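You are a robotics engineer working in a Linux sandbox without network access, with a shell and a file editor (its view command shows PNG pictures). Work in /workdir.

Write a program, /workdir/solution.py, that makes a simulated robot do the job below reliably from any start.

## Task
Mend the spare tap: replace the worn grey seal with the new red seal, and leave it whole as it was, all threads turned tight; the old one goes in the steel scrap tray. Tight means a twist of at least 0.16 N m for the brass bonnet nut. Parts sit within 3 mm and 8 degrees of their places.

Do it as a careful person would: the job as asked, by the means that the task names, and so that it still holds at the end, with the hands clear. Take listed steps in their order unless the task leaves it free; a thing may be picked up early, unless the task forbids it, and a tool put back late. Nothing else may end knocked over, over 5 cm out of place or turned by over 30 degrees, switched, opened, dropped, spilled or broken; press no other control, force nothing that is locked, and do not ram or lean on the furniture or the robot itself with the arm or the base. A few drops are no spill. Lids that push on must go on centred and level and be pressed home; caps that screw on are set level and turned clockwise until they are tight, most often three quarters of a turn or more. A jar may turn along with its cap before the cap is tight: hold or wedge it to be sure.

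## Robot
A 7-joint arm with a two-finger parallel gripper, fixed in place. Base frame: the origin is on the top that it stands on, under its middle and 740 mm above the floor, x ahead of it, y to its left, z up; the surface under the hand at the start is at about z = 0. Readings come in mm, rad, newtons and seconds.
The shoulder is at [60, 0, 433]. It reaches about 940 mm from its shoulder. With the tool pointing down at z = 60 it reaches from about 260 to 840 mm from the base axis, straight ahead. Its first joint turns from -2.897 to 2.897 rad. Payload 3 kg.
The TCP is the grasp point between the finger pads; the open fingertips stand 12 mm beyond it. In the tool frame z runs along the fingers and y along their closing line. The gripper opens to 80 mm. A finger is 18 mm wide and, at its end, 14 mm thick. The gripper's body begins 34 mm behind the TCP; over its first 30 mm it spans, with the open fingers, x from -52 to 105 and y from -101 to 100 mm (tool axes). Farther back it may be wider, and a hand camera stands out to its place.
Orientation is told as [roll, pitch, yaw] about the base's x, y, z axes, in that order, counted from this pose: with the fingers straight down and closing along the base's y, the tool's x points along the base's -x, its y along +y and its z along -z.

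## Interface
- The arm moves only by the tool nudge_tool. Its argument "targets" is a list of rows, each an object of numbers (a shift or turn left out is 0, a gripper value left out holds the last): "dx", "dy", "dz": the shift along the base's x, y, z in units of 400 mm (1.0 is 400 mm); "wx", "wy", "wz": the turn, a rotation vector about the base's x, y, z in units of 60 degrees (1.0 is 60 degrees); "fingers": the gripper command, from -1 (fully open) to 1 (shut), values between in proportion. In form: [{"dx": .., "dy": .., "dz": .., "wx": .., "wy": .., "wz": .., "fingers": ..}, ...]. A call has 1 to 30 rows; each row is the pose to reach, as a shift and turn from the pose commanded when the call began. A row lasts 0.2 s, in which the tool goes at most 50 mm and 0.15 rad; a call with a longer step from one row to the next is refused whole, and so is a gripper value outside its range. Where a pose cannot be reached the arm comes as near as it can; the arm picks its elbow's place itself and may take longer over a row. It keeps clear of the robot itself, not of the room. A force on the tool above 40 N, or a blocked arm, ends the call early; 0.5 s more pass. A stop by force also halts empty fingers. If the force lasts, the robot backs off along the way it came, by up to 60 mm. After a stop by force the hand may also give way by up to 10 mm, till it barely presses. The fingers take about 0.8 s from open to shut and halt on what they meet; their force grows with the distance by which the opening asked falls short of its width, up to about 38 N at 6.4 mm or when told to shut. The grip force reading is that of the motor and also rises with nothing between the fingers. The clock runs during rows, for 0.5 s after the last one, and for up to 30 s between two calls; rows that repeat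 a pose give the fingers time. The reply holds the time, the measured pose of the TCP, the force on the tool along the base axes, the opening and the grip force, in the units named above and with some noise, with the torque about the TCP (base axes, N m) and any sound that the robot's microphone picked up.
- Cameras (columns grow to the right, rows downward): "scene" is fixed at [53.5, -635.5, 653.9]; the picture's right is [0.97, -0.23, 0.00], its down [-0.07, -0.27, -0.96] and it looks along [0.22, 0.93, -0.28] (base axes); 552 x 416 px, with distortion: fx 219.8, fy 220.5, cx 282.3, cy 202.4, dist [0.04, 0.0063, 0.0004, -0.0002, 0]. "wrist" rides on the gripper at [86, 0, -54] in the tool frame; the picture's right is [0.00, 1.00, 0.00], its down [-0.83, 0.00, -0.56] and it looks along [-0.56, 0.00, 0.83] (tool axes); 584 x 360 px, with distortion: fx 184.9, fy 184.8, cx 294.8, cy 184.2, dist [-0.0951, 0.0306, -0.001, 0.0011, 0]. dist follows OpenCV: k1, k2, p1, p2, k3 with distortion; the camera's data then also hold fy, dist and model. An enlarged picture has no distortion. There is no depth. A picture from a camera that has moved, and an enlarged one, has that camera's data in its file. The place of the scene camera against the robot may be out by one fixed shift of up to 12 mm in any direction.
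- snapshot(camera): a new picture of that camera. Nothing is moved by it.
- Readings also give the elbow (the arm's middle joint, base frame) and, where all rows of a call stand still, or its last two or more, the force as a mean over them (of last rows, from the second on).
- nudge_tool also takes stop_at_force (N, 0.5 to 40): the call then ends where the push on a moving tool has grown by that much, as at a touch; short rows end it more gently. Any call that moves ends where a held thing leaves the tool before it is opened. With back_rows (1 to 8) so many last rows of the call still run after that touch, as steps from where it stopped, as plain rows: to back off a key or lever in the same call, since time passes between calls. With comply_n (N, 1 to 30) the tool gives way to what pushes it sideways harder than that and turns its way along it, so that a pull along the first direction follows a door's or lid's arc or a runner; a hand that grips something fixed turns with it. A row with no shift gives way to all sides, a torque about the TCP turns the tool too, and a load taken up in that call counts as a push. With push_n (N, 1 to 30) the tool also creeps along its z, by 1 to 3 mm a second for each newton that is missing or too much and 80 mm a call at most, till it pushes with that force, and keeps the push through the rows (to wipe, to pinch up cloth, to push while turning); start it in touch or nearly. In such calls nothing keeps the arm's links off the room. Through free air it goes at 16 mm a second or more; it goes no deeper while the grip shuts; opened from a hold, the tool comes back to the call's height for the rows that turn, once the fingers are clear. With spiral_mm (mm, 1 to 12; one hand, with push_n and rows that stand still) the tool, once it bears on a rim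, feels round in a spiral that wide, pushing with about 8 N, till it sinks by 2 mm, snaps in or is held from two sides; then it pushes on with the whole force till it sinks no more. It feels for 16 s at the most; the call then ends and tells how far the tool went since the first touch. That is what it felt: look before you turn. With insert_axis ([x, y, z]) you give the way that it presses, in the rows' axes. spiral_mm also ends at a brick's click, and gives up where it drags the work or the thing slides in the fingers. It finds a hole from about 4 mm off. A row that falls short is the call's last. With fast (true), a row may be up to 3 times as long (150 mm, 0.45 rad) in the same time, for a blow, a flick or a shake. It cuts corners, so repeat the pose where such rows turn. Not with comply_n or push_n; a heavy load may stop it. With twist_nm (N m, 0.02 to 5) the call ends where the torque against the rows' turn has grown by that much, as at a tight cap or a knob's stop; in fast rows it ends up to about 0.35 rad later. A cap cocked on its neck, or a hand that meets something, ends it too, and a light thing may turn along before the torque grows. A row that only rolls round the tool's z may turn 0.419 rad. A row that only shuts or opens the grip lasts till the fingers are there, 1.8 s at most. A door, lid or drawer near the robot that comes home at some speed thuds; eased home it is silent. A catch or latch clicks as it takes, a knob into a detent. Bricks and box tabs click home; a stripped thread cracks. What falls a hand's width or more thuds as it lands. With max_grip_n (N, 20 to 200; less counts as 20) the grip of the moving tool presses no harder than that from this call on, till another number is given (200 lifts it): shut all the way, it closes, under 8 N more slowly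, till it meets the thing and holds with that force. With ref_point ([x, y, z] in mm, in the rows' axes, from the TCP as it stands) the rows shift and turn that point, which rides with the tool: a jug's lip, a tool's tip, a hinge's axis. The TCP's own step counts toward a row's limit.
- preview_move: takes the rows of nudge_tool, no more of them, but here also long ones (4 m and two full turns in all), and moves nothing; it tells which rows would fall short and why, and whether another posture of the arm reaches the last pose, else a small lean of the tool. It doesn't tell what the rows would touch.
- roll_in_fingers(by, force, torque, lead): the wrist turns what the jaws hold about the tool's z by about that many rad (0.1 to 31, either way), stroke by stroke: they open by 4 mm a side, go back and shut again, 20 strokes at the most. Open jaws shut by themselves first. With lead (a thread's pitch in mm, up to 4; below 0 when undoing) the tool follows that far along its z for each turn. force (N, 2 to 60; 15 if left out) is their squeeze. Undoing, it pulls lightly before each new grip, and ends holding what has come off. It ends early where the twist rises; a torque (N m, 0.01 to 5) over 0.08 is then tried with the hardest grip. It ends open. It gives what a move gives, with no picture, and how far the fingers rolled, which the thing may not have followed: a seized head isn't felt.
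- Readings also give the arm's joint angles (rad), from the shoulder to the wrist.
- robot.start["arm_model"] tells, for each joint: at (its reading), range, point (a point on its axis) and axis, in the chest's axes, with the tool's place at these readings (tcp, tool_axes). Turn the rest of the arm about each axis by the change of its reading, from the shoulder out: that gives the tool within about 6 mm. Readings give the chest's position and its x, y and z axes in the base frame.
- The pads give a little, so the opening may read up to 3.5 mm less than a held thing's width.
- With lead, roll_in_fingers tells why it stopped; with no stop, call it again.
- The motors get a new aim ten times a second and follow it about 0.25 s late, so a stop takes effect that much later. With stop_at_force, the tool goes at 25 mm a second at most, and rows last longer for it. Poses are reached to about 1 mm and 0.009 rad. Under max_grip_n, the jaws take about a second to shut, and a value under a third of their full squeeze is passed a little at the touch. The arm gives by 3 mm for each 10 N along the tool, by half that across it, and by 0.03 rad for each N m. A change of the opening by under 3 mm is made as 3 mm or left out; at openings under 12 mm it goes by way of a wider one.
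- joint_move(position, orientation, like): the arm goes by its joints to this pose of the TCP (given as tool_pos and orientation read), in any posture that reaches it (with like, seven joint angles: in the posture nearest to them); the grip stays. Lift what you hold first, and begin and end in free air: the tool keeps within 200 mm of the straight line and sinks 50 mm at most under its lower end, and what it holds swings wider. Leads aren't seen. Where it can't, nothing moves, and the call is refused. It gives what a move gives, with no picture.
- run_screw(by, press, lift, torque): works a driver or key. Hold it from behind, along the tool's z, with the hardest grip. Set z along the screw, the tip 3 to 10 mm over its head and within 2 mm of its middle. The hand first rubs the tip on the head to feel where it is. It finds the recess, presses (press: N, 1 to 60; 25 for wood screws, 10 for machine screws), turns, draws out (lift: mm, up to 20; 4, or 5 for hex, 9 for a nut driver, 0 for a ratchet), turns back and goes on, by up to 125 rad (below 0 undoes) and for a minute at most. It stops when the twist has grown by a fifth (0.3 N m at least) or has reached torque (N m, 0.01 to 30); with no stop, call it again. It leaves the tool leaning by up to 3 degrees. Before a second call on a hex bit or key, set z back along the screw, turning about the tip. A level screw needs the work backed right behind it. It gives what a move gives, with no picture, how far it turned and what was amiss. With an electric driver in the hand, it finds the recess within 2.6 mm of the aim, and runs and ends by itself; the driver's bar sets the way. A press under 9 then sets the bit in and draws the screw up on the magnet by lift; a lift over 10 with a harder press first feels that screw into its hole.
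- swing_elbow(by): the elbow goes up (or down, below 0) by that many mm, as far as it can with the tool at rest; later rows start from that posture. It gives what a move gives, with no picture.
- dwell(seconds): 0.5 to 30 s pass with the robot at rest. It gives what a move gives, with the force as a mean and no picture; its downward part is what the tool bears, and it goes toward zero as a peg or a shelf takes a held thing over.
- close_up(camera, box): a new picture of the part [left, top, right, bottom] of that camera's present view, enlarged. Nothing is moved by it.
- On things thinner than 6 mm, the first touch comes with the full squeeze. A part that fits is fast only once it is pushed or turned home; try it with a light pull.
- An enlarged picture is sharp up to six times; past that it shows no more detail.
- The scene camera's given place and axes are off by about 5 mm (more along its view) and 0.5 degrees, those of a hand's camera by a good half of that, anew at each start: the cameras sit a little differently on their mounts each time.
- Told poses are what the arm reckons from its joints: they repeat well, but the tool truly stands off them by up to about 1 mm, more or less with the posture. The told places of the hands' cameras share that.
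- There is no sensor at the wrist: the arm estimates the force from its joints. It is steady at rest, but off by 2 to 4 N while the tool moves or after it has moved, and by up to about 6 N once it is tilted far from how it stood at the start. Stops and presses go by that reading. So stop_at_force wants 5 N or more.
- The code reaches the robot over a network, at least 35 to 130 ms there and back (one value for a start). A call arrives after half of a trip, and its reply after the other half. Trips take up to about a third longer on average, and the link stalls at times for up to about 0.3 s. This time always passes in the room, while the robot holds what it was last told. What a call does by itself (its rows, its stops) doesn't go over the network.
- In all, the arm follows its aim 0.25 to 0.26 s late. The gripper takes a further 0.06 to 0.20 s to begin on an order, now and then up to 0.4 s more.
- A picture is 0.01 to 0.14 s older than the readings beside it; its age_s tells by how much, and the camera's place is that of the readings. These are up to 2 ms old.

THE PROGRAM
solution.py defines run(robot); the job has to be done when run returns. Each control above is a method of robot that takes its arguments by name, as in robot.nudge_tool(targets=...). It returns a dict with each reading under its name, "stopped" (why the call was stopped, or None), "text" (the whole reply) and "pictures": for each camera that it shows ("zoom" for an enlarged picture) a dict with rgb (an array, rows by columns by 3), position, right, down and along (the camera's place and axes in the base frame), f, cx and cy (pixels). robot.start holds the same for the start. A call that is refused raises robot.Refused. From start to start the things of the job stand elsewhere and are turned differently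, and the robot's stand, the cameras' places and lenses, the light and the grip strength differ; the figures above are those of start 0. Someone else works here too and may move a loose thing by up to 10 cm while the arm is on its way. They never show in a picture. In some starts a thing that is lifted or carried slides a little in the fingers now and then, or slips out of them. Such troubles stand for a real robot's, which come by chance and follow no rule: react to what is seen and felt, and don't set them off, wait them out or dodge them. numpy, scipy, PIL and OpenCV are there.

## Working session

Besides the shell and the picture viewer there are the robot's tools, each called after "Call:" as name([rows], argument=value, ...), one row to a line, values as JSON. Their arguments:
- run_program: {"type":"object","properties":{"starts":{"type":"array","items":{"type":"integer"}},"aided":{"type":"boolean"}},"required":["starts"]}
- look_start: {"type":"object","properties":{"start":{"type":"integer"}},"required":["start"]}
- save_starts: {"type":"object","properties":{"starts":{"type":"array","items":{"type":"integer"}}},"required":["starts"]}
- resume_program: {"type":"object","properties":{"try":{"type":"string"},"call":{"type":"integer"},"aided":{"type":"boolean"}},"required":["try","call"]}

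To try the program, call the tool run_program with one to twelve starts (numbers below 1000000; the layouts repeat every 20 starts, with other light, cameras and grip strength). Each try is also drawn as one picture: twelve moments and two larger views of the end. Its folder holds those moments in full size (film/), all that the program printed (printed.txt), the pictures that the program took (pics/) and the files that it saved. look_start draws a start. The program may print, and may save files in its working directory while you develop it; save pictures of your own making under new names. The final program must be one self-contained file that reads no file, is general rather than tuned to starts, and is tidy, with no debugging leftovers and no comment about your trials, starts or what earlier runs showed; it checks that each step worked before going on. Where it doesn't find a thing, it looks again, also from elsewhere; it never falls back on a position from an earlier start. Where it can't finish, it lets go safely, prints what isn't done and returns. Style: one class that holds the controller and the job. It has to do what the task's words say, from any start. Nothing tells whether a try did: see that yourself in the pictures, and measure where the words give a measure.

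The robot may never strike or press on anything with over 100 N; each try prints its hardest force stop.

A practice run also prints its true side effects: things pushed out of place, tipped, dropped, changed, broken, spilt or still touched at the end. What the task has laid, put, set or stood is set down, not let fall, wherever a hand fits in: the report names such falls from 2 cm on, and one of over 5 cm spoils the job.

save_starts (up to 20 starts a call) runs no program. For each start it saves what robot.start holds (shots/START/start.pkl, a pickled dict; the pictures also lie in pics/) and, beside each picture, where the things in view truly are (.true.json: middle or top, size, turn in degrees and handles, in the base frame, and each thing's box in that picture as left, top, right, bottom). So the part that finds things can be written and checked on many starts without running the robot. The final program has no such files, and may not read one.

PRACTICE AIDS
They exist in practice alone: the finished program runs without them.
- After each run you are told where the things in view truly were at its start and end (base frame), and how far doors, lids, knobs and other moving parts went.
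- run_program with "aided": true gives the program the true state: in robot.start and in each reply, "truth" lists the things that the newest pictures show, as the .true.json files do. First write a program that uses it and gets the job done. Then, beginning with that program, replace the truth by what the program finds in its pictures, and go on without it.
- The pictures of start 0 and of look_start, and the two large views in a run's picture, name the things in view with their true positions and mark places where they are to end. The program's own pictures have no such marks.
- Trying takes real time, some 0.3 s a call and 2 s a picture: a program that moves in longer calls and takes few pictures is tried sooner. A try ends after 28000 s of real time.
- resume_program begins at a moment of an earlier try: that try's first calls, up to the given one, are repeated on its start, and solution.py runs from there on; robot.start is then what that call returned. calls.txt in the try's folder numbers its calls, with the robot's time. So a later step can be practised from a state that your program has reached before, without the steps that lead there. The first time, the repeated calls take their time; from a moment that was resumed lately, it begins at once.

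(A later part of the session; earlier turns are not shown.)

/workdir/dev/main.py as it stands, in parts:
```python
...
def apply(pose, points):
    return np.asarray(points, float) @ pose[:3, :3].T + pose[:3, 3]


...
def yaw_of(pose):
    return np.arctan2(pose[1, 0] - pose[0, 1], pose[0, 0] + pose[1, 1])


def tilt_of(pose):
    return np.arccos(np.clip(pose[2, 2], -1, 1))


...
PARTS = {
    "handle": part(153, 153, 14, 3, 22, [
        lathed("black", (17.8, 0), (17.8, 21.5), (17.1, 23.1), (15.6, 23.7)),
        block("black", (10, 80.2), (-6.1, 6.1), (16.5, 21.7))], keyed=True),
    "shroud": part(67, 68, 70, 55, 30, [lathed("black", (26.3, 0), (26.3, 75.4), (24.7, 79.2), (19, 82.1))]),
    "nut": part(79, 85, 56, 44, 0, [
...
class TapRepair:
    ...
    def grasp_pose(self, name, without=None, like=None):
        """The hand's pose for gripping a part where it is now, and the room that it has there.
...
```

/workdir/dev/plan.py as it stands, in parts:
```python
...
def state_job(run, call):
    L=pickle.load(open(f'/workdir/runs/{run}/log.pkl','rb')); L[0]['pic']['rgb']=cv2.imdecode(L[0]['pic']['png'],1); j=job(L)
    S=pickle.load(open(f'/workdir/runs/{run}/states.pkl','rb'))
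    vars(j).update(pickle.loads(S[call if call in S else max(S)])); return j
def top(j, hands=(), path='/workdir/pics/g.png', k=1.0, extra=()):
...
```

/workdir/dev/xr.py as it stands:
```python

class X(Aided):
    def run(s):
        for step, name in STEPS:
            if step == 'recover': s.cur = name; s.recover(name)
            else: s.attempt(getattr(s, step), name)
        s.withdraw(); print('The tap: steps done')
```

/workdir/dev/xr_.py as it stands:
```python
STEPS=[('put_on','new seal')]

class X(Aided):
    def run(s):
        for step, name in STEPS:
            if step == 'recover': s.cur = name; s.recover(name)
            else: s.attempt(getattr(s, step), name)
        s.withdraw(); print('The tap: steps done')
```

```bash
cd /workdir; cat dev/plan.py; cat dev/rs.sh; cat dev/mk.py; tail -40 runs/067_start218/printed.txt
```

```text
"""offline planning helpers: job from a saved state, top view"""
import pickle
from off import *
def state_job(run, call):
    L=pickle.load(open(f'/workdir/runs/{run}/log.pkl','rb')); L[0]['pic']['rgb']=cv2.imdecode(L[0]['pic']['png'],1); j=job(L)
    S=pickle.load(open(f'/workdir/runs/{run}/states.pkl','rb'))
    vars(j).update(pickle.loads(S[call if call in S else max(S)])); return j
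def top(j, hands=(), path='/workdir/pics/g.png', k=1.0, extra=()):
    c=j.tap[:2,3]; n=int(800*k); im=np.full((n,n,3),255,np.uint8)
    px=lambda p:(int((p[0]-c[0]+400)*k),int((400-p[1]+c[1])*k))
    g=j.ground(c,400,0)
    m=j.table_margin(g)
    for p in g[m<=0]: cv2.circle(im,px(p),1,(220,220,220),-1)
    for p in j.obstacles(): cv2.circle(im,px(p),1,(0,0,255) if p[2]>100 else (0,140,0) if p[2]>50 else (255,0,0),-1)
    for h in hands:
        for a,b,s,z in((-36,36,102,34),(-107,54,26,34),(-10,10,45,-12)):
            cv2.polylines(im,[np.array([px(q) for q in apply(h,[[a,-s,z],[b,-s,z],[b,s,z],[a,s,z]])])],True,(0,0,0))
    for p in extra: cv2.circle(im,px(p),3,(255,0,255),-1)
    cv2.imwrite(path,im)
#!/bin/bash
# rs.sh RUN CALL "steps python list"
cd /workdir; (echo "STEPS=$3"; cat dev/xr.py) > dev/xr_.py; python3 dev/mk.py 1 xr_.py $1 $2
"""mk.py AIDED [xfile [run call|L<index>]] -> solution.py"""
import sys,pickle,os
a=sys.argv[1:]; state=b''
if len(a)>2:
    run='/workdir/runs/'+a[2]
    if a[3][0]=='L': state=pickle.dumps(pickle.load(open(run+'/log.pkl','rb'))[int(a[3][1:])]['state'])
    else: state=pickle.load(open(run+'/states.pkl','rb'))[int(a[3])]
t=open('/workdir/dev/main.py').read()+f'AIDED={a[0]}\nSTATE={state!r}\n'+open('/workdir/dev/debug.py').read()
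if len(a)>1 and a[1]!='-': t+=open('/workdir/dev/'+a[1]).read()
open('/workdir/solution.py','w').write(t); compile(t,'s','exec'); print('built')
EVENT #97 240s ('the nut slipped') hand [-67.0, -376.0, 243.0] w 0.0 <- take_off/move_aside/set_down/park/travel/jump
EVENT recognise nut [98.0, -396.0, 15.0] 0.97 ([94.0, -397.0, 22.0], 'yaw', -165, 'tilt', 90) ([94.0, -397.0, 22.0], -75.0, 90)
EVENT #165 344s ('the new seal slipped') hand [169.0, -498.0, 28.0] w 24.0 <- put_on/fetch/pick/back_off/slide
EVENT recognise new seal [169.0, -495.0, 4.0] 0.99 ([169.0, -497.0, 4.0], 'yaw', -90, 'tilt', 0) ([168.0, -497.0, 5.0], -3.0, 0)
EVENT recognise nut [84.0, -400.0, 15.0] 0.88 ([95.0, -397.0, 22.0], 'yaw', 17, 'tilt', 90) ([94.0, -397.0, 22.0], -75.0, 90)
Stopped: there is no room for the hand at the nut. 
cpu 9
```

```bash
cd /workdir; sed -n 1,500p dev/main.py
```

```text
"""Mend the spare tap: strip it, change the seal and build it up again.

Lengths are in mm and angles in rad. Poses are 4 x 4 frames in the base frame.
The hand's frame lies at the TCP, with z up the fingers, y along their closing
line and x pointing away from the wrist camera. A part's frame lies in the
middle of its underside, with x along the spout once the part is on the tap.
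"""

from contextlib import suppress
from itertools import combinations
from types import SimpleNamespace

import cv2
import numpy as np
from numpy.linalg import inv, norm
from scipy.ndimage import gaussian_filter1d
from scipy.optimize import least_squares
from scipy.spatial import ConvexHull, cKDTree
from scipy.spatial.transform import Rotation


def frame(position=(0, 0, 0), yaw=0.0, pitch=0.0):
    pose = np.eye(4)
    pose[:3, :3] = Rotation.from_euler("ZY", [yaw, pitch]).as_matrix()
    pose[:3, 3] = position
    return pose


def twisted(pose, shift=(0, 0, 0), turn=(0, 0, 0), pivot=None):
    """The pose turned by a rotation vector about a point, then shifted."""
    pivot = pose[:3, 3] if pivot is None else pivot
    motion = np.eye(4)
    motion[:3, :3] = Rotation.from_rotvec(turn).as_matrix()
    motion[:3, 3] = shift + pivot - motion[:3, :3] @ pivot
    return motion @ pose


def raised(pose, height):
    return frame((0, 0, height)) @ pose


def backed(hand, z):
    """The hand drawn back along its fingers to a height."""
    return hand @ frame((0, 0, (z - hand[2, 3]) / hand[2, 2]))


def apply(pose, points):
    return np.asarray(points, float) @ pose[:3, :3].T + pose[:3, 3]


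def turn_between(first, second):
    return Rotation.from_matrix(second[:3, :3] @ first[:3, :3].T).as_rotvec()


def yaw_of(pose):
    return np.arctan2(pose[1, 0] - pose[0, 1], pose[0, 0] + pose[1, 1])


def tilt_of(pose):
    return np.arccos(np.clip(pose[2, 2], -1, 1))


def wrap(angle):
    return (angle + np.pi) % (2 * np.pi) - np.pi


def best_of(fits):
    """The best among pairs of a pose and its merit."""
    return max(fits, key=lambda found: found[1])


def circle(radius, z, count=48):
    angles = np.linspace(0, 2 * np.pi, count, endpoint=False)
    return np.c_[radius * np.cos(angles), radius * np.sin(angles), np.full(count, z)]


def lattice(xs, ys, zs):
    return np.stack(np.meshgrid(xs, ys, zs, indexing="ij"), -1).reshape(-1, 3).astype(float)


def solid(colour, points):
    """A convex piece of one colour, given by its corners."""
    planes = np.unique(ConvexHull(points).equations.round(6), axis=0)
    return SimpleNamespace(colour=colour, points=np.asarray(points, float), planes=planes)


def lathed(colour, *profile):
    return solid(colour, np.vstack([circle(radius, z) for radius, z in profile]))


def block(colour, xs, ys, zs):
    return solid(colour, lattice(xs, ys, zs))


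def part(seat, rest, grasp, waist, press, pieces, keyed=False, opening=None, squeeze=0):
    """seat, rest: heights of its underside on the tap when home and when only set on.

    grasp, waist: where along its axis it is gripped when it stands and when it has toppled.
    press: the force that puts it home. squeeze: the opening asked for in the grip.
    """
    radius, corners = pieces[0].points[:, 0].max(), np.vstack([piece.points for piece in pieces])
    return SimpleNamespace(
        seat=seat, rest=rest, grasp=grasp, waist=waist, press=press, pieces=pieces, keyed=keyed, squeeze=squeeze,
        colour=pieces[0].colour, radius=radius, opening=opening or 2 * radius + 22, corners=corners,
        height=corners[:, 2].max())


SEAL_PROFILE = (13.5, 0), (13.9, 0.4), (13.9, 8.4), (13.5, 8.8)
PARTS = {
    "handle": part(153, 153, 14, 3, 22, [
        lathed("black", (17.8, 0), (17.8, 21.5), (17.1, 23.1), (15.6, 23.7)),
        block("black", (10, 80.2), (-6.1, 6.1), (16.5, 21.7))], keyed=True),
    "shroud": part(67, 68, 70, 55, 30, [lathed("black", (26.3, 0), (26.3, 75.4), (24.7, 79.2), (19, 82.1))]),
    "nut": part(79, 85, 56, 44, 0, [
        lathed("brass", (21.8, 0), (21.8, 62), (21.1, 62.8)),
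        lathed("brass", (22.5, 30), (22.5, 57))]),
    "cartridge": part(101, 102, 34, 28, 27, [
        lathed("blue", (13.8, 0), (13.8, 34.9), (12.7, 35.9)),
        lathed("blue", (8.3, 35), (8.3, 39.8)),
        solid("brass", np.vstack([lattice((-x, x), (-y, y), (39.8, 65.2)) for x, y in ((4.2, 3.9), (3.9, 4.2))])),
        block("white", (-17.4, -13), (-2.2, 2.2), (1, 22.7))], keyed=True),
    "old seal": part(92, 108, 13, 4, 0, [lathed("grey", *SEAL_PROFILE)], opening=36),
    "new seal": part(92, 108, 13, 4, 0, [lathed("red", *SEAL_PROFILE)], opening=37, squeeze=24.5),
}
TAP_BODY = [
    lathed("black", (26.5, 22), (26.5, 67)),
    solid("black", [(x, y, z + dz) for x, z in ((20, 48), (132, 116)) for y in (-10, 10)
                    for dz in (-12, 12)]),
    lathed("brass", (22.5, 67), (22.5, 79)),
    lathed("brass", (18.5, 79), (18.5, 92)),
    lathed("brass", (5.5, 92), (5.5, 111)),
    block("brass", (-18, -14.3), (-5, 5), (92, 110)),
]
WOODEN_BLOCK = solid("brass", apply(frame(yaw=-0.35), lattice((-68, 68), (-36, 36), (0, 22))))
LEAFLET = solid("white", [(x, y, z) for x in (-215, 215) for y, z in ((0, 0), (96, 265), (193, 0))])
TRAY = block("grey", (-55, 55), (-45, 45), (0, 22))
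STAND = [block("black", (-200, 150), (-130, 210), (0, 100)), block("white", (-60, 160), (-100, 100), (100, 480))]
DOTS = np.array([[-5, -5, 177.5], [-5, 5, 177.5]])
FINGERTIP = 12.5
HAND_CORNERS = np.array([[-10, 0, -FINGERTIP], [10, 0, -FINGERTIP], [-107, 0, 34], [54, 0, 34]])
GRID = 3
LOOKOUT = 350
TIGHT = 0.4
SHOULDER = np.array([60.0, 0.0, 433.0])
WRIST_MIDDLE = -0.785
BACK_LEAN = -0.35  # with more the wrist camera meets the table
MAST = 1.8  # further to the left the arm comes near the mast on its stand


class TapRepair:
    """The controller and the job.

    A LookupError means that a part is not where it was thought to be, and leads
    to a search and another attempt. A RuntimeError ends the job.
    """

    def __init__(self, robot):
        self.robot = robot
        self.troubles = LookupError, RuntimeError, ValueError, robot.Refused
        self.read(robot.start)
        self.aim = self.hand.copy()
        self.lens = self.view(robot.start["pictures"]["wrist"], on_wrist=False)
        self.mount = inv(self.hand) @ self.lens.camera
        self.tap = self.tray = self.leaflet = self.table = self.heading = self.keyed_heading = None
        self.places = {}
        self.barred = []
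        self.held = self.grip = None
        self.nut_undone = False

    # ------------------------------------------------------------------ moving

    def read(self, reply):
        self.reply = reply
        self.stopped = reply.get("stopped") or ""
        self.hand = np.eye(4)
        self.hand[:3, :3] = Rotation.from_euler("xyz", reply["orientation"]).as_matrix()
        self.hand[:3, 3] = reply["tool_pos"]
        return reply

    def moved(self, reply, goal):
        """Takes in the reply to a move and keeps track of the commanded pose."""
        self.read(reply)
        self.aim = self.hand.copy()
        if goal is not None and "out of reach" in reply["text"]:
            self.stopped = self.stopped or "out of reach"
            self.barred.append(goal)
        if goal is not None and not self.stopped:
            kept = abs(goal[:3, 3] - self.hand[:3, 3]) < 1.3
            self.aim[:3, 3] = np.where(kept, goal[:3, 3], self.hand[:3, 3])
            if norm(turn_between(goal, self.hand)) < 0.02:
                self.aim[:3, :3] = goal[:3, :3]
        if self.held and ("left the tool" in self.stopped or not self.grips(self.held)):
            raise LookupError(f"the {self.held} slipped")

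    def grips(self, name):
        """Whether the fingers press on something about as wide as this part."""
        return self.reply["width"] > 2 * PARTS[name].radius - 9 and self.reply["grip_force"] > 1

    def nudge(self, poses, opening=None, **options):
        rows = []
        for pose in poses:
            step = np.r_[(pose[:3, 3] - self.aim[:3, 3]) / 400, turn_between(self.aim, pose) * 3 / np.pi]
            rows.append(dict(zip(("dx", "dy", "dz", "wx", "wy", "wz"), step.tolist())))
            if opening is not None:
                rows[-1]["fingers"] = float(np.clip(1 - opening / 40, -1, 1))
        self.moved(self.robot.nudge_tool(targets=rows, **options), poses[-1])

    def slide(self, goal, step=30, turn=None, **options):
        """Goes straight to a pose; False if something stopped the hand on the way."""
        shift = goal[:3, 3] - self.aim[:3, 3]
        turn = turn_between(self.aim, goal) if turn is None else turn
        count = int(max(norm(shift) / step, norm(turn) / 0.1)) + 1
        poses = [twisted(self.aim, shift * k / count, turn * k / count) for k in range(1, count + 1)]
        for first in range(0, count, 25):
            self.nudge(poses[first:first + 25], **options)
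            if self.stopped or norm(self.hand[:3, 3] - poses[first:first + 25][-1][:3, 3]) > 15:
                return False
        return True

    def go(self, goal, **options):
        """Goes straight to a pose through free air."""
        for _ in range(2):
            if not self.slide(goal, **options):
                raise LookupError("the hand was held up on its way")
            if norm(self.aim[:3, 3] - goal[:3, 3]) < 0.1:
                return

    def rise(self, height):
        self.go(raised(self.aim, height), step=15)

    def back_off(self, z):
        """Draws the hand back along its fingers to a height; from a low slant it goes straight up and rights itself."""
        if self.aim[2, 2] < 0.85 and self.aim[2, 3] < 130:
            self.slide(self.aim @ frame((0, 0, 35)), step=6)
            inwards = np.r_[SHOULDER[:2] - self.aim[:2, 3], 0]
            self.slide(twisted(self.aim, 15 * inwards / norm(inwards) + [0, 0, 140 - self.aim[2, 3]]), step=12)
            self.go(self.upright(self.aim[:3, 3], yaw_of(self.aim)))
        if z > self.aim[2, 3] + 1:
            self.slide(backed(self.aim, z), step=15)

    def fingers(self, opening):
        self.nudge([self.aim], opening)
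        if self.stopped:  # a stop halts the fingers too
            self.nudge([self.aim], opening)

    def lower(self, goal, beyond=3.0):
        """Comes down on a pose at which contact is expected, and stops at the touch."""
        if self.aim[2, 3] > goal[2, 3] + 3 and not self.slide(raised(goal, 2.5), step=2.5, stop_at_force=8):
            return
        self.slide(raised(goal, -beyond), step=0.6, stop_at_force=6)

    def push(self, home, least):
        """Presses down till the hand stands at this height with this force; yields sideways and rocks what sticks."""
        for _ in range(45):
            before, force = self.hand[2, 3], np.array(self.reply["wrist_force"])
            step = np.r_[0.1 * (force[:2] - np.clip(force[:2], -1, 1)), -1.0 if before < home + 4 else -2.0]
            self.nudge([twisted(self.aim, step * k / 4) for k in range(1, 5)])
            if not self.stopped and self.hand[2, 3] > max(home + 4, before - 0.6) and force[2] > 8:
                self.nudge([twisted(self.aim, shift) for shift in circle(1.5, 0, 8)] + [self.aim])
            height, force = self.hand[2, 3], self.reply["wrist_force"][2]
            if "snap" in self.reply["text"] and height < home + 8:
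                return True
            if self.stopped or force > 34 or height < home - 4 or height < home + 2 and force > least:
                break
        return self.hand[2, 3] < home + 2

    def ease_off(self):
        """Takes the load off the hand."""
        for _ in range(8):
            load = self.reply["wrist_force"][2]
            if load < 4 and not self.stopped:
                return
            self.nudge([raised(self.aim, max(0.3 * load, 1) * k / 6) for k in range(1, 7)])

    def roll(self, by, **options):
        self.moved(self.robot.roll_in_fingers(by=by, lead=float(np.copysign(2, by)), force=30, **options), None)
        return self.stopped

    def turn_to(self, goal, last_joint):
        """Goes straight to a pose, turning the way round that the wrist can go from this angle."""
        way = last_joint - self.posture(goal)[6]
        way += wrap(yaw_of(goal) - yaw_of(self.aim) - way)
        self.slide(goal, turn=np.array([0, 0, way]))
        self.go(goal)

    def turn_back(self, highest=np.inf):
        """Brings the hand over the tap back to its working heading."""
        goal = self.upright([*self.tap[:2, 3], min(self.hand[2, 3], highest)], self.heading)
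        self.turn_to(goal, self.reply["joint angles"][6])

    @staticmethod
    def bearing(position):
        """Azimuth and distance from the arm's first axis."""
        x, y = np.asarray(position)[:2] - SHOULDER[:2]
        return np.arctan2(y, x), np.hypot(x, y)

    @staticmethod
    def at_bearing(azimuth, distance, z):
        return np.r_[SHOULDER[:2] + distance * np.array([np.cos(azimuth), np.sin(azimuth)]), z]

    def wrist_swing(self, position, heading):
        """How far the last joint stands from the middle of its range."""
        return wrap(self.bearing(position)[0] - heading - WRIST_MIDDLE)

    def posture(self, hand):
        """Joint angles for a pose with the whole arm in one upright plane, or None."""
        upper_arm, forearm, hand_length, hand_offset = 326.6, 392.8, 207.0, 88.0
        azimuth, distance = self.bearing(hand[:3, 3])
        lean = np.arctan2(hand[0, 2] * np.cos(azimuth) + hand[1, 2] * np.sin(azimuth), hand[2, 2])
        out = distance + hand_length * np.sin(lean) - hand_offset * np.cos(lean)
        up = hand[2, 3] - SHOULDER[2] + hand_length * np.cos(lean) + hand_offset * np.sin(lean)
        span = np.hypot(out, up)
        if not 225 < span < 708:
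            return None
        elbow = np.pi + 0.467 - np.arccos((upper_arm**2 + forearm**2 - span**2) / (2 * upper_arm * forearm))
        shoulder = np.arctan2(out, up) - 0.255 - np.arccos(
            (upper_arm**2 + span**2 - forearm**2) / (2 * upper_arm * span))
        wrist = np.pi - shoulder - elbow + lean
        if wrist < -0.52 or abs(shoulder) > 1.68:
            return None
        swing = self.wrist_swing(hand[:3, 3], yaw_of(hand))
        return [azimuth, shoulder, 0.0, elbow, 0.0, wrist, WRIST_MIDDLE + swing]

    def can_leave(self, hand, headroom):
        """Whether the arm can take a pose and draw back from it along the fingers."""
        return bool(self.posture(hand) and self.posture(hand @ frame((0, 0, headroom))))

    def upright(self, position, heading, headroom=0):
        """The pose nearest to fingers down that the arm can take at a place."""
        azimuth = self.bearing(position)[0]
        across = np.array([-np.sin(azimuth), np.cos(azimuth), 0])
        for lean in sorted(np.arange(-8, 15) * 0.05, key=abs):
            hand = twisted(frame(position, heading), turn=across * lean)
            if self.can_leave(hand, headroom):
                return hand
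        raise RuntimeError("a place is out of the arm's reach")

    def eased(self, hand):
        """The pose itself if the arm can take it in one plane, else the upright one at its place."""
        return hand if self.posture(hand) else self.upright(hand[:3, 3], yaw_of(hand))

    def jump(self, *goals):
        """Goes by the joints, which keeps the elbow up, to the first of these nearby poses that is not refused."""
        for goal in goals:
            with suppress(self.robot.Refused):
                self.moved(self.robot.joint_move(
                    position=goal[:3, 3].tolist(),
                    orientation=Rotation.from_matrix(goal[:3, :3]).as_euler("xyz").tolist(),
                    like=[float(angle) for angle in self.posture(goal)]), goal)
                break
        else:
            self.moved(self.robot.swing_elbow(by=300), None)
            self.turn_to(goals[0], WRIST_MIDDLE + self.wrist_swing(self.aim[:3, 3], yaw_of(self.aim)))
        if self.stopped:
            raise LookupError("the arm was held up on its way")

    def straighten(self):
        """Brings the arm back into one upright plane if it has swung its elbow out or turned its wrist over."""
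        elbow, _, wrist = np.abs(self.reply["joint angles"][2:5])
        swivel = max(elbow, 0.75 * wrist * (wrist > 0.9))
        self.back_off(self.aim[2, 3] + (swivel > 0.3) * min(40 * swivel**2, max(55, 125 - self.aim[2, 3])))
        if swivel > 0.3:
            (azimuth, distance), z = self.bearing(self.aim[:3, 3]), self.aim[2, 3]
            azimuth = min(azimuth, MAST) if z > LOOKOUT else azimuth
            places = (distance, z), (distance, z + 100), (np.clip(distance, 300, 650), z + 200)
            self.jump(*[self.upright(self.at_bearing(azimuth, *place), yaw_of(self.aim)) for place in places])

    def travel(self, goal, opening=None):
        """Goes up as far as needed, across and down to a pose in free air."""
        self.straighten()
        legs = int(norm(goal[:2, 3] - self.aim[:2, 3]) / 160) + 1
        obstacles, width = self.obstacles(), max(self.reply["width"], opening or 0)
        lowest = max(self.aim[2, 3], goal[2, 3])
        for z in np.arange(lowest, max(lowest + 1, 400), 8):
            start, end = backed(self.aim, z), backed(goal, z)
            ends = [[*self.bearing(pose[:3, 3]), self.wrist_swing(pose[:3, 3], yaw_of(pose))] for pose in (start, end)]
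            path = [self.upright(self.at_bearing(azimuth, distance, z), azimuth - swing - WRIST_MIDDLE)
                    for azimuth, distance, swing in np.linspace(*ends, 16 * legs + 1)]
            if all(self.clearance(obstacles, pose, width, self.held) > 11 for pose in path):
                break
        if z > self.aim[2, 3] + 1:
            self.go(self.eased(start), step=12 if self.held else 30)
        for pose in path[16::16]:
            self.jump(pose)
        if not np.allclose(self.aim, self.eased(end), atol=0.02):
            self.go(self.eased(end))
        if opening is not None or not np.allclose(self.aim, goal, atol=0.02):
            self.go(goal, step=8, opening=opening)

    # ----------------------------------------------------------- keeping clear

    def on_tap(self, name):
        place = self.places.get(name)
        return place is not None and place[2, 3] > 50 and norm(place[:2, 3] - self.tap[:2, 3]) < 15

    def stands(self, name):
        return tilt_of(self.places[name]) < 0.25

    def middle(self, name):
        return apply(self.places[name], PARTS[name].pieces[0].points.mean(0))

    def obstacles(self, without=()):
        """Points on the tops of all that stands on the table."""
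        points = [lattice(np.linspace(-200, 150, 24), np.linspace(-130, 210, 24), [100]),
                  circle(95, 480) + [SHOULDER[0], 0, 0]]
        if self.tap is not None:
            spout = np.linspace([30, 0, 68], [135, 0, 128], 10)
            points += [apply(self.tap, np.vstack([
                circle(27, 79, 16), circle(16, 111, 12), spout + [0, 10, 0], spout - [0, 10, 0],
                apply(frame(yaw=-0.35), lattice(np.linspace(-68, 68, 12), np.linspace(-36, 36, 7), [22]))]))]
        if self.leaflet is not None:
            heights = np.linspace(0, 265, 16)
            points += [apply(self.leaflet, lattice(np.linspace(-215, 215, 30), [depth], [height]))
                       for height in heights for depth in (height * 0.364, 193 - height * 0.364)]
        if self.tray is not None and "tray" not in without:
            points += [apply(self.tray, lattice(np.linspace(-55, 55, 10), np.linspace(-45, 45, 8), [22]))]
        for name, place in self.places.items():
            if name not in without:
                for piece in PARTS[name].pieces:
                    corners = piece.points[::4] if len(piece.points) > 16 else piece.points
                    middle = piece.points.mean(0)
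                    points += [apply(place, corners), apply(place, (corners + middle) / 2)]
        return np.vstack(points)

    def clearance(self, obstacles, hand, width, carried=None):
        """Distance between the hand, with what it carries, and the obstacles."""
        x, y, z = apply(inv(hand), obstacles).T
        boxes = [(-10, 10, width / 2 + 15, -FINGERTIP), (-14, 14, width / 2 + 28, 8),
                 (-14, 14, width / 2 + 50, 20), (-36, 36, 102, 34), (-107, 54, 26, 34)]
        if carried:
            grip = self.grip if carried == self.held else frame((0, 0, -PARTS[carried].grasp))
            corners = apply(grip, PARTS[carried].corners)
            boxes.append((corners[:, 0].min(), corners[:, 0].max(), abs(corners[:, 1]).max(), corners[:, 2].min()))
        nearest = np.inf
        for back, front, side, bottom in boxes:
            gaps = np.array([np.maximum(back - x, x - front), abs(y) - side, bottom - z])
            nearest = min(nearest, (norm(np.maximum(gaps, 0), axis=0) + np.minimum(gaps.max(0), 0)).min())
        return nearest

    def hands(self, position, headings, pitches=((0, 0),)):
        """The poses that the wrist allows at a place, each with its cost; headings and pitches come with theirs."""
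        for heading, cost in headings:
            swing = abs(self.wrist_swing(position, heading))
            if swing < 2.72:
                hand = self.upright(position, heading, headroom=45)
                for pitch, extra in pitches:
                    leaning = hand @ frame(pitch=pitch)
                    if not pitch or self.can_leave(leaning, 80):
                        yield cost + extra + 8 * max(0, swing - 1.8), leaning

    def roomiest(self, hands, width, without=(), carried=None):
        """Cost, clearance and pose of the best among poses of the hand."""
        obstacles, best = self.obstacles(without), (np.inf, -np.inf, None)
        for cost, hand in sorted(hands, key=lambda entry: entry[0]):
            if cost - 30 > best[0]:
                break
            if any(norm(pose[:3, 3] - hand[:3, 3]) < 130 and norm(turn_between(pose, hand)) < 0.14
                   for pose in self.barred):
                continue
            room = self.clearance(obstacles, hand, width, carried)
            cost += 200 * (room < 3) + 200 * (room < 0) - min(room, 30)
            if cost < best[0]:
                best = cost, room, hand
        return best

    def openness(self, spot, obstacles):
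        """How far a place on the table is from all that is tall."""
        return norm(obstacles[obstacles[:, 2] > 50, :2] - spot[:2], axis=1).min()

    def free_spots(self):
        """Places on the bare table near the tap and out of the way, each with its cost."""
        spots = apply(self.tap, np.vstack([circle(radius, 0, 36) for radius in range(115, 320, 25)]))
        obstacles = self.obstacles()
        for spot, margin in zip(spots, self.table_margin(spots)):
            azimuth, distance = self.bearing(spot)
            if 330 < distance < 690 and azimuth < MAST and margin > 70:
                cost = 0.3 * norm(spot - self.tap[:3, 3]) + 0.7 * max(0, abs(distance - 480) - 100)
                cost += max(0, 220 - margin) + max(0, 170 - self.openness(spot, obstacles))
                cost += max(0, 150 - norm(spot - self.tray[:3, 3]))
                cost += sum(max(0, (160 if other == "new seal" else 130) - norm(spot - place[:3, 3]))
                            for other, place in self.places.items() if not self.on_tap(other))
                yield cost / 6, spot

    def viewpoint(self, spot):
        """A low pose of the hand from which the camera sees a place on the table, with the tap behind it."""
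        def hidden(hand):
            view = SimpleNamespace(**{**vars(self.lens), "camera": hand @ self.mount, "hand": hand})
            return 1 - self.in_sight(view, self.ground(spot, 24, spot[2]), ["tray"]).mean()

        towards = np.arctan2(*(self.tap[:2, 3] - spot[:2])[::-1])
        azimuth, distance = self.bearing(spot)
        azimuth, distance = min(azimuth, MAST + 0.1), np.clip(distance, 290, 740)
        headings = [(towards + turn, 5 * abs(turn)) for turn in np.arange(-3, 3.1, 0.5)]
        hands = [(cost + z / 3 + 150 * hidden(hand), hand) for z in (140, 190, 240, 300)
                 for cost, hand in self.hands(self.at_bearing(azimuth, distance, z), headings)]
        hand = self.roomiest(hands, 80, carried=self.held)[2]
        if hand is None:
            raise RuntimeError("a place is out of the arm's reach")
        return hand
```

```bash
cd /workdir; sed -n 1080,1599p dev/main.py
```

```text
    def survey(self):
        """Measures the tap and maps what stands round it."""
        self.fingers(80)
        views = self.measure_tap()
        centre = self.tap[:2, 3]
        spout = yaw_of(self.tap)
        self.heading = min(spout, spout + np.pi, key=lambda heading: abs(self.wrist_swing(centre, heading)))
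        self.keyed_heading = min(spout + np.linspace(-0.5, 0.5, 11), key=lambda heading: abs(heading - spout) + 3 * max(
            0, abs(self.wrist_swing(centre, heading)) - 2.4))
        self.places = {name: raised(self.tap, spec.seat) for name, spec in PARTS.items() if name != "new seal"}
        self.map_table(views)
        self.tray = self.spot_tray(views, centre, 420)
        if self.tray is None:
            self.find_tray(self.tap[:3, 3])
        spots = self.spot_colour("new seal", views, centre, 420)
        if spots:
            self.places["new seal"] = frame([*spots[0][:2], 0])
        else:
            self.find_part("new seal", self.tap)

    def search_grounds(self, spot):
        """Where to look for a thing that was last known at a spot: pictures, their centre and their reach."""
        yield list(self.look_round(spot, 2)), spot, 210
        yield list(self.look_round(self.tap[:3, 3], 4)), self.tap[:3, 3], 480
        for side in apply(self.tap, circle(220, 0, 4)):
            if self.table_margin(side[None])[0] > 60:
                yield list(self.look_round(side, 3)), side, 330

    def find_tray(self, spot):
        for views, centre, reach in self.search_grounds(spot):
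            self.tray = self.spot_tray(views, centre, reach)
            if self.tray is not None:
                return
        raise RuntimeError("the tray was not found")

    def find_part(self, name, last):
        """Looks for a part on the tap, round its last known pose and all over the table."""
        spec = PARTS[name]
        self.places.pop(name, None)
        if norm(last[:2, 3] - self.tap[:2, 3]) < 50:
            self.travel(self.upright([*self.tap[:2, 3], spec.rest + spec.height + 62], self.heading_for(name)), 80)
            view = self.close_up_of(name, raised(self.tap, spec.rest), margin=22)
            fits = [self.fit_on_tap(view, name, raised(self.tap, z)) for z in np.arange(spec.seat, spec.rest + 16, 7)]
            pose, match = best_of(fits)
            if match > 0.6:
                self.places[name] = pose
                return
        for views, centre, reach in self.search_grounds(last[:3, 3]):
            for spot in self.spot_colour(name, views, centre, reach):
                pose = self.recognise(name, spot)
                if pose is not None:
                    self.places[name] = pose
                    return
        raise RuntimeError(f"the {name} was not found")

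    def find_again(self, name, spot):
        """Looks how a part has come to rest near a spot."""
        del self.places[name]
        self.fingers(80)
        pose = self.recognise(name, np.r_[spot[:2], min(PARTS[name].height / 2, 15)])
        if pose is None:
            self.find_part(name, frame(spot))
        else:
            self.places[name] = pose

    def heading_for(self, name):
        """The hand's heading at the tap; the camera is to see the keyed parts from the back."""
        return self.keyed_heading if PARTS[name].keyed else self.heading

    def suits_tap(self, name, turn):
        """Whether a part that is gripped with the hand turned by this much against it can be set on the tap."""
        return not PARTS[name].keyed or (abs(wrap(turn)) < 0.6 and abs(
            self.wrist_swing(self.tap[:3, 3], yaw_of(self.tap) + turn)) < 2.72)

    def grasp_pose(self, name, without=None, like=None):
        """The hand's pose for gripping a part where it is now, and the room that it has there.

        without names a thing to leave out of account; like is a pose to keep to among equally good ones.
        """
        spec, place = PARTS[name], self.places[name]
        if self.on_tap(name):
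            return self.upright(apply(place, [0, 0, spec.grasp]), self.heading_for(name)), np.inf
        pitches = [(0, 0), (-0.2, 50), (0.2, 50), (-0.35, 55), (0.35, 55), (0.7, 90)]
        position, any_way = apply(place, [0, 0, spec.grasp]), np.arange(-21, 22) * 0.15
        if not self.stands(name):
            pitches = [(BACK_LEAN, 0), (0, 40), (0.35, 45), (0.7, 70)]
            if place[2, 2] > -0.7:
                position, back = apply(place, [0, 0, spec.waist]), np.arctan2(-place[1, 2], -place[0, 2])
                headings = [(back + about + skew, 25 * about + 250 * abs(skew))
                            for about in (0, np.pi) for skew in np.linspace(-0.44, 0.44, 5)]
            else:
                position, across = apply(place, [0, 0, spec.waist / 3]), np.arctan2(place[1, 1], place[0, 1])
                headings = [(across + turn, 60 * spec.keyed * abs(np.sin(turn))) for turn in np.arange(24) * np.pi / 12]
            position[2] = max(position[2], self.floor_at(position) + 16.5)
        elif spec.keyed:
            usual = wrap(self.keyed_heading - yaw_of(self.tap))
            headings = [(yaw_of(place) + turn, 10 * abs(turn - usual) + 50 * (not self.suits_tap(name, turn)))
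                        for turn in np.r_[np.linspace(-0.5, 0.5, 11), np.pi + np.linspace(-0.5, 0.5, 5)]]
        else:
            usual = self.heading + (name == "shroud") * (yaw_of(place) - yaw_of(self.tap))
            headings = [(usual + turn, 6 * abs(turn)) for turn in any_way]
        hands = [(cost + 6 * (like is not None and norm(turn_between(like, hand)) > 0.3), hand)
                 for cost, hand in self.hands(position, headings, pitches)]
        _, room, hand = self.roomiest(hands, spec.opening, [name, without])
        return hand, room

    def over(self, name, hand):
        """The pose from which the hand sees a part that it would grip at this pose."""
        top = apply(self.places[name], PARTS[name].corners)[:, 2].max()
        return backed(hand, top + 36 + 26 * (name in ("nut", "shroud") and self.on_tap(name)))

    def make_room(self, name):
        """While the hand has no room to grip a part: looks again, then moves a neighbour or else the part itself."""
        for count in range(6):
            if self.grasp_pose(name)[1] > 0:
                return
            neighbours = [other for other in self.places if other not in (name, "old seal") and not self.on_tap(other)
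                          and self.grasp_pose(name, other)[1] > 0 and self.grasp_pose(other)[1] > 0]
            if not count:
                self.find_again(name, self.middle(name))
            elif neighbours:
                self.attempt(self.move_aside, neighbours[0])
            else:
                self.sweep(name)
        raise RuntimeError(f"there is no room for the hand at the {name}")

    def sweep(self, name):
        """Pushes a part over the table into the open with the shut fingers."""
        spec, place, stroke = PARTS[name], self.places[name], 70
        corners, middle = apply(place, spec.corners), self.middle(name)
        everything, others = self.obstacles(), self.obstacles([name])
        low = cKDTree(others[others[:, 2] <= 100, :2])
        choices = []
        for way in circle(1, 0, 16):
            end = middle + stroke * way
            gaps = [low.query((corners + length * way)[:, :2])[0].min() for length in np.linspace(0, stroke, 6)]
            distance = self.bearing(end)[1]
            if min(gaps) < min(gaps[0], 12) or self.table_margin(end[None])[0] < 80 or not 280 < distance < 760:
                continue
            behind = middle + way * (((corners - middle) @ way).min() - 22)
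            headings = [(np.arctan2(way[1], way[0]) + quarter * np.pi / 2, 0) for quarter in range(4)]
            merit = min(self.openness(end, others), 150) + min(gaps[-1], 40) - 0.3 * max(0, distance - 620)
            for z in np.arange(self.floor_at(middle) + 3, middle[2], 9) + FINGERTIP:
                for cost, hand in self.hands([*behind[:2], z], headings, [(0, 0), (-0.3, 15), (0.3, 15)]):
                    path = [twisted(hand, length * way) for length in (25, 50, stroke + 8)]
                    if self.clearance(everything, hand, 0) > 3 and all(self.clearance(others, p, 0) > 3 for p in path):
                        choices.append(((hand, way), merit - cost - z / 3))
        if not choices:
            raise RuntimeError(f"there is no room for the hand at the {name}")
        hand, way = best_of(choices)[0]
        self.travel(self.over(name, hand), 0)
        self.measure(name)
        if norm(self.places[name][:2, 3] - place[:2, 3]) < 4:
            if self.slide(hand, step=5, stop_at_force=10):
                self.slide(twisted(hand, (stroke + 8) * way), step=4, stop_at_force=12)
                self.slide(twisted(self.aim, -8 * way))
            self.back_off(self.over(name, self.aim)[2, 3])
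            self.find_again(name, middle + stroke * way)

    def reach_for(self, name):
        """Looks at a part and brings the open fingers round it."""
        spec, hand = PARTS[name], None
        for _ in range(7):
            self.make_room(name)
            seen_from = self.grasp_pose(name, like=hand)[0]
            self.travel(self.over(name, seen_from), spec.opening)
            if not (name == "handle" and self.on_tap(name)):
                self.measure(name)
            hand, room = self.grasp_pose(name, like=seen_from)
            if room > 0 and norm(seen_from[:3, 3] - hand[:3, 3]) < 5 and norm(turn_between(seen_from, hand)) < 0.35:
                break
        else:
            raise LookupError(f"the {name} could not be measured")
        self.go(self.over(name, hand))
        if name.endswith("seal") and self.stands(name):
            self.lower(hand, beyond=4)
            blocked = self.hand[2, 3] > hand[2, 3] + 4
            give = 0.3 * np.clip(self.reply["wrist_force"][2] - 1.5, 0, 5)
            self.slide(raised(hand, self.hand[2, 3] + 1.3 + give - hand[2, 3]))
        else:
            self.slide(hand, step=5, stop_at_force=10)
            blocked = self.hand[2, 3] > hand[2, 3] + 3
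        if blocked:
            raise LookupError(f"the fingers met something over the {name}")

    def close_on(self, name):
        for _ in range(2):
            self.fingers(PARTS[name].squeeze)
            if self.grips(name):
                break
        else:
            raise LookupError(f"the fingers missed the {name}")
        self.held, self.grip = name, inv(self.hand) @ self.places.pop(name)
        if abs(self.grip[0, 2]) > 0.7:  # a lying part swings square to the fingers
            self.grip = frame(yaw=-np.arctan(self.grip[1, 2] / self.grip[0, 2])) @ self.grip

    def pick(self, name):
        """Takes a part from the tap or the table and checks how it sits in the hand."""
        if self.held == name:
            return
        self.reach_for(name)
        from_tap = self.on_tap(name)
        if name == "nut" and not self.nut_undone:
            self.unscrew()
        else:
            self.close_on(name)
        if from_tap:
            self.lift_off(name)
        else:
            self.back_off(self.aim[2, 3] + 14)
        self.look_in_hand()

    def lift_off(self, name):
        goal = raised(self.aim, 20)
        if not any(self.slide(goal, step=2) and self.hand[2, 3] > goal[2, 3] - 5 for _ in range(3)):
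            raise RuntimeError(f"the {name} does not come off")
        self.go(raised(self.aim, max(0, self.tap_top() + 12 - self.underside())), step=12)

    def fetch(self, name):
        """Picks a part up; a toppled or awkwardly gripped one is set down better and taken anew."""
        for _ in range(8):
            self.pick(name)
            if tilt_of(self.grip) < 0.12 and self.suits_tap(name, -yaw_of(self.grip)):
                return
            self.set_down(name)
        raise RuntimeError(f"the {name} could not be stood up")

    def unscrew(self):
        spec = PARTS["nut"]
        for _ in range(10):
            if "come off" in self.roll(-2 * np.pi) or self.stopped and self.draw_off():
                self.nut_undone = True
                self.places["nut"] = frame([*self.tap[:2, 3], self.hand[2, 3] - spec.grasp], yaw_of(self.hand))
                self.close_on("nut")
                self.rise(6)
                self.turn_back()
                return
            self.turn_back(spec.rest + spec.grasp)
        raise RuntimeError("the nut does not come undone")

    def draw_off(self):
        """Turns the nut a little further under a light pull; whether that takes it over the end of its thread."""
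        spec = PARTS["nut"]
        self.turn_back(spec.rest + spec.grasp)
        self.fingers(0)
        height = self.hand[2, 3]
        self.slide(raised(self.aim, 4), step=0.5)
        self.nudge([twisted(self.aim, turn=(0, 0, 0.03 * k)) for k in range(1, 16)], twist_nm=0.5)
        free = self.hand[2, 3] > height + 2 and self.grips("nut")
        if not free:
            self.fingers(spec.opening)
        return free

    def tap_top(self):
        return max([111] + [place[2, 3] + PARTS[name].height for name, place in self.places.items()
                            if self.on_tap(name)])

    def underside(self):
        """Height of the held part's underside."""
        return (self.hand @ self.grip)[2, 3]

    def carrying_to(self, position, heading, yaw=None):
        """The hand's pose that has the held part upright at a place, and a keyed one at this yaw."""
        level = frame(yaw=heading + yaw_of(self.grip) if yaw is None else yaw)
        if tilt_of(self.grip) < 0.025:
            hand = frame(yaw=yaw_of(level) - yaw_of(self.grip))
        else:
            hand = level @ inv(self.grip)
        hand[:3, 3] = position - hand[:3, :3] @ self.grip[:3, 3]
        return hand

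    def release(self):
        """Lets the held part go and draws back to where it can be seen."""
        name, pose = self.held, self.hand @ self.grip
        self.held, self.places[name] = None, frame(pose[:3, 3], yaw_of(pose)) if tilt_of(pose) < 0.2 else pose
        before = np.array(self.reply["wrist_force"])
        for _ in range(4):
            self.fingers(PARTS[name].opening)
            if not self.on_tap(name) or abs((self.reply["wrist_force"] - before) @ self.hand[:3, 1]) < 7:
                break
            self.twist_free(name)
        if self.clings(name):
            raise LookupError(f"the {name} clings to a finger")
        self.back_off(self.over(name, self.aim)[2, 3])

    def clings(self, name):
        """Whether the shroud has gone along with one of the opening fingers."""
        slack = self.reply["width"] / 2 - PARTS[name].radius
        return name == "shroud" and self.grip is not None and any(self.in_hand(name, side * slack) for side in (-1, 1))

    def twist_free(self, name):
        """Peels a finger off a part on the tap that clings to it."""
        hand = self.upright([*self.tap[:2, 3], self.aim[2, 3]], yaw_of(self.aim))
        way = np.copysign(0.6, self.wrist_swing(hand[:3, 3], yaw_of(hand)))
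        self.fingers(2 * PARTS[name].radius + 9)
        self.slide(twisted(hand, turn=(0, 0, way)))
        self.slide(hand)

    def park(self, name):
        """Stands the held part on the table, so that it can be gripped from there for the tap."""
        spec, turn = PARTS[name], yaw_of(self.grip)
        headings = [(self.heading_for(name) + swing, abs(swing)) for swing in np.arange(-3, 3.1, 0.3)]
        hands = [(cost + extra + 20 * spec.keyed * (abs(self.wrist_swing(spot, yaw_of(hand) + turn)) > 2.2), hand)
                 for cost, spot in self.free_spots() for extra, hand in self.hands(spot + [0, 0, spec.grasp], headings)]
        _, room, hand = self.roomiest(hands, spec.opening, carried=name if tilt_of(self.grip) < 0.12 else None)
        if room < 3:
            raise RuntimeError(f"there is no room to put the {name} down")
        spot = np.r_[hand[:2, 3], 0]
        self.travel(raised(self.carrying_to(spot, yaw_of(hand)), 14))
        self.look_in_hand()
        self.lower(self.carrying_to(spot, yaw_of(hand)), beyond=5)
        self.release()
        self.places[name][2, 3] = 0
        self.measure(name)

    def tumble(self, name):
        """Puts a toppled part down with the hand leaning so far that it stands again, or at least lies better."""
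        spec, held = PARTS[name], apply(self.grip, PARTS[name].corners)
        slant = np.arctan2(self.grip[0, 2], self.grip[2, 2])
        tipping = np.arctan2(2 * spec.radius, spec.height)
        choices = []
        for pitch in np.arange(BACK_LEAN, 1.25, 0.05):
            part_depth, hand_depth = (-apply(frame(pitch=pitch), points)[:, 2].min() for points in (held, HAND_CORNERS))
            drop, tilt = max(0, hand_depth + 3 - part_depth), abs(wrap(slant + pitch))
            cost = min(15 * (tilt / tipping) ** 2, 18 + 30 * (tilt - np.pi / 2) ** 2)
            choices.append((cost + drop, pitch, part_depth + drop))
        _, pitch, z = min(choices)
        tilt, obstacles, hands = wrap(slant + pitch), self.obstacles(), []
        for cost, spot in self.free_spots():
            for heading in self.bearing(spot)[0] + np.array([0, np.pi])[:1 + (pitch < 0.5)]:
                hand = frame(spot + [0, 0, z], heading, pitch)
                anew = frame(spot + [0, 0, 17], heading + np.pi * (tilt > 0), BACK_LEAN)
                if self.posture(hand) and self.posture(raised(hand @ frame((0, 0, 35)), 140 - z)):
                    handy = abs(tilt) < tipping or self.can_leave(anew, 80) and self.clearance(obstacles, anew, 80) > 10
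                    hands.append((cost + 50 * (not handy), hand))
        _, room, hand = self.roomiest(hands, 80, carried=name)
        if room < 3:
            raise RuntimeError(f"there is no room to stand the {name} up")
        self.travel(self.upright([*hand[:2, 3], 120], yaw_of(hand)))
        self.go(raised(hand, 120 - z))
        self.go(raised(hand, 12), step=12)
        self.lower(hand, beyond=1)
        self.release()
        self.find_again(name, self.middle(name))

    def set_down(self, name):
        (self.park if tilt_of(self.grip) < 0.45 else self.tumble)(name)

    def move_aside(self, name):
        self.pick(name)
        self.set_down(name)

    def take_off(self, name):
        if self.held or self.on_tap(name):
            self.move_aside(name)

    def scrap(self, name):
        """Takes the old seal off its post and lays it in the tray."""
        if not self.held and self.in_tray(name):
            return
        self.fetch(name)
        for _ in range(4):
            self.travel(self.viewpoint(self.tray[:3, 3]))
            before, self.tray = self.tray, self.spot_tray([self.snapshot()], self.tray[:2, 3], 210)
            if self.tray is None:
                self.find_tray(before[:3, 3])
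            elif norm(before[:2, 3] - self.tray[:2, 3]) < 25:
                break
        headings = [(self.heading + turn, abs(turn)) for turn in np.arange(-3.1, 3.2, 0.15)]
        hands = [(cost + 40 * tilt_of(hand) + norm(spot[:2] - self.tray[:2, 3]), hand)
                 for spot in apply(self.tray, lattice([-10, 0, 10], [-5, 0, 5], [4 + FINGERTIP]))
                 for cost, hand in self.hands(spot, headings, [(0, 0), (-0.25, 20), (0.25, 20)])]
        _, room, hand = self.roomiest(hands, PARTS[name].opening, ["tray"])
        if room < 0:
            raise RuntimeError("there is no room for the hand at the tray")
        self.travel(backed(hand, 55))
        self.lower(raised(hand, max(0, 4 - (hand @ self.grip)[2, 3])), beyond=6)
        self.rise(1.5)
        self.release()
        self.places[name] = frame([*self.places[name][:2, 3], 4])
        self.measure(name, least=0.4)  # grey on steel shows only faintly
        if not self.in_tray(name):
            raise LookupError("the old seal is not in the tray")

    def in_tray(self, name):
        return (abs(apply(inv(self.tray), self.places[name][:3, 3])) < [45, 35, 15]).all()

    def put_on(self, name):
        """Fetches a part, sets it on the tap and drives it home."""
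        spec = PARTS[name]
        self.fetch(name)
        heading, yaw = self.heading_for(name), yaw_of(self.tap) if spec.keyed else None
        hover = np.r_[self.tap[:2, 3], self.tap_top() + 12]
        self.travel(self.carrying_to(hover, heading, yaw))
        self.look_in_hand()
        self.go(self.carrying_to(hover, heading, yaw))
        goal = self.carrying_to(np.r_[self.tap[:2, 3], spec.rest], heading, yaw)
        self.lower(goal, beyond=2 if name == "new seal" else 3)
        if self.underside() > spec.rest + 3.5:
            self.nudge([self.aim] * 3, push_n=7, spiral_mm=3)
        astray = self.underside() > spec.rest + 3.5 or norm(self.hand[:2, 3] - goal[:2, 3]) > 4.5
        if astray or spec.press and not self.push(goal[2, 3], spec.press):
            self.ease_off()
            self.lift_off(name)
            self.park(name)
            raise LookupError(f"the {name} did not go on")
        self.ease_off()
        if name == "nut":
            self.tighten()
        else:
            self.release()
        if name == "new seal":
            self.press_seal_home()
        self.places[name] = raised(self.tap, spec.seat)
        self.travel(self.over(name, self.grasp_pose(name)[0]))
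        self.measure(name)
        if not -6 < self.places[name][2, 3] - spec.seat < 3 + (name == "new seal"):
            raise LookupError(f"the {name} is not home")
        self.places[name] = raised(self.tap, spec.seat)

    def press_seal_home(self):
        """Pushes the seal down its post with the fingertips; the cartridge gives it the last bit."""
        home = PARTS["new seal"].seat + PARTS["new seal"].height + FINGERTIP - 0.3
        self.measure("new seal")
        if norm(self.places["new seal"][:2, 3] - self.tap[:2, 3]) > 2.5:
            raise LookupError("the new seal sits askew on its post")
        self.fingers(17)
        for _ in range(3):
            self.lower(self.upright([*self.tap[:2, 3], home + 16], self.heading))
            done = self.push(home, -np.inf)
            self.ease_off()
            self.go(self.upright([*self.tap[:2, 3], 140], self.heading), step=6)
            if done:
                return
        raise LookupError("the new seal jammed on its post")

    def tighten(self):
        self.held, self.nut_undone = None, False
        for _ in range(8):
            tight = "torque asked for" in self.roll(2 * np.pi, torque=TIGHT)
            self.turn_back()
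            if tight:
                self.go(self.upright([*self.tap[:2, 3], 200], self.heading), step=15)
                return
        raise RuntimeError("the nut does not come tight")

    def in_hand(self, name, shift):
        """Whether a picture shows a part as it was gripped, but for a shift along the closing line."""
        pose = self.hand @ frame((0, shift, 0)) @ self.grip
        found, match = self.fit(self.close_up_of(name, pose), name, pose, (0, 1, 2, 4, 5))
        moved = apply(inv(self.hand), [found[:3, 3], pose[:3, 3]])
        return match > 0.7 and (abs(moved[0] - moved[1]) < [12, 4, 12]).all()

    def lower_by_feel(self):
        """Lowers what the hand holds, however it sits there, till it touches the table."""
        if norm(self.aim[:2, 3] - self.tap[:2, 3]) < 60:
            spot = min(self.free_spots(), key=lambda entry: entry[0])[1]
            self.travel(self.upright([*spot[:2], self.aim[2, 3] + 30], self.bearing(spot)[0]))
        self.slide(raised(self.aim, -self.aim[2, 3]), step=2.5, stop_at_force=8)

    def recover(self, name):
        """Finds out where a part has got to."""
        if self.held:
            if self.grips(name):
                if self.in_hand(name, 0):
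                    return
                self.lower_by_feel()
            self.places[name], self.held = self.hand @ self.grip, None
        last = self.places.get(name, self.hand)
        self.fingers(PARTS[name].opening)
        if self.clings(name):
            self.places[name] = self.hand @ self.grip
            self.close_on(name)
            self.put_on(name)
        else:
            self.back_off(self.aim[2, 3] + 40)
            self.find_part(name, last)

    def attempt(self, step, name):
        for count in range(8):
            try:
                if count:
                    self.recover(name)
                return step(name)
            except LookupError as trouble:
                print(f"Trying again: {trouble}.")
        raise RuntimeError(f"the {name} could not be handled")

    def withdraw(self):
        """Sets down what the hand may still hold and draws it clear."""
        with suppress(*self.troubles):
            self.ease_off()
            if self.held:
                self.set_down(self.held)
        with suppress(*self.troubles):
            if self.held:
                self.lower_by_feel()
        with suppress(*self.troubles):
            self.held = None
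            self.fingers(self.reply["width"] + 20)
            self.back_off(290)

    def run(self):
        steps = [(self.take_off, name) for name in ("handle", "shroud", "nut", "cartridge")]
        steps += [(self.scrap, "old seal")]
        steps += [(self.put_on, name) for name in ("new seal", "cartridge", "nut", "shroud", "handle")]
        try:
            self.survey()
            while steps:
                self.attempt(*steps[0])
                steps.pop(0)
            print("The tap is mended.")
        except self.troubles as trouble:
            print(f"Stopped: {trouble}. Not done:",
                  ", ".join(f"{step.__name__.replace('_', ' ')} the {name}" for step, name in steps))
        self.withdraw()


def run(robot):
    TapRepair(robot).run()
```

```bash
cd /workdir; cat > /tmp/a.py <<'E'
from plan import *
j=state_job('067_start218', 999)
print({k:(v[:3,3].round(), np.degrees(yaw_of(v)).round(), np.degrees(tilt_of(v)).round()) for k,v in j.places.items()})
print(j.tap[:3,3], np.degrees(yaw_of(j.tap)), j.tray[:3,3], np.degrees(yaw_of(j.tray)))
h,r=j.grasp_pose('nut'); print(r)
top(j,[h],extra=apply(j.places['nut'],PARTS['nut'].corners)[::6],k=1.2)
E
./p /tmp/a.py; ls runs/067_start218/film runs/067_start218/pics | tail -30
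```

```text
{'handle': (array([ -81., -379.,    0.]), np.float64(-70.0), np.float64(0.0)), 'shroud': (array([-122., -534.,    0.]), np.float64(-70.0), np.float64(0.0)), 'old seal': (array([ 104., -314.,    4.]), np.float64(0.0), np.float64(0.0)), 'new seal': (array([  65., -500.,   92.]), np.float64(-70.0), np.float64(0.0)), 'cartridge': (array([  65., -500.,  101.]), np.float64(-70.0), np.float64(0.0)), 'nut': (array([  64., -405.,   21.]), np.float64(107.0), np.float64(90.0))}
[  65.20196161 -500.38025937    0.        ] -69.61844459745474 [ 104.20196161 -314.38025937    0.        ] 0.0
-9.519673797528785
187_zoom.json
187_zoom.png
199_wrist.json
199_wrist.png
201_wrist.json
201_wrist.png
206_zoom.json
206_zoom.png
209_zoom.json
209_zoom.png
216_zoom.json
216_zoom.png
220_zoom.json
220_zoom.png
227_zoom.json
227_zoom.png
249_zoom.json
249_zoom.png
252_zoom.json
252_zoom.png
258_zoom.json
258_zoom.png
261_zoom.json
261_zoom.png
285_zoom.json
285_zoom.png
290_zoom.json
290_zoom.png
293_wrist.json
293_wrist.png
```

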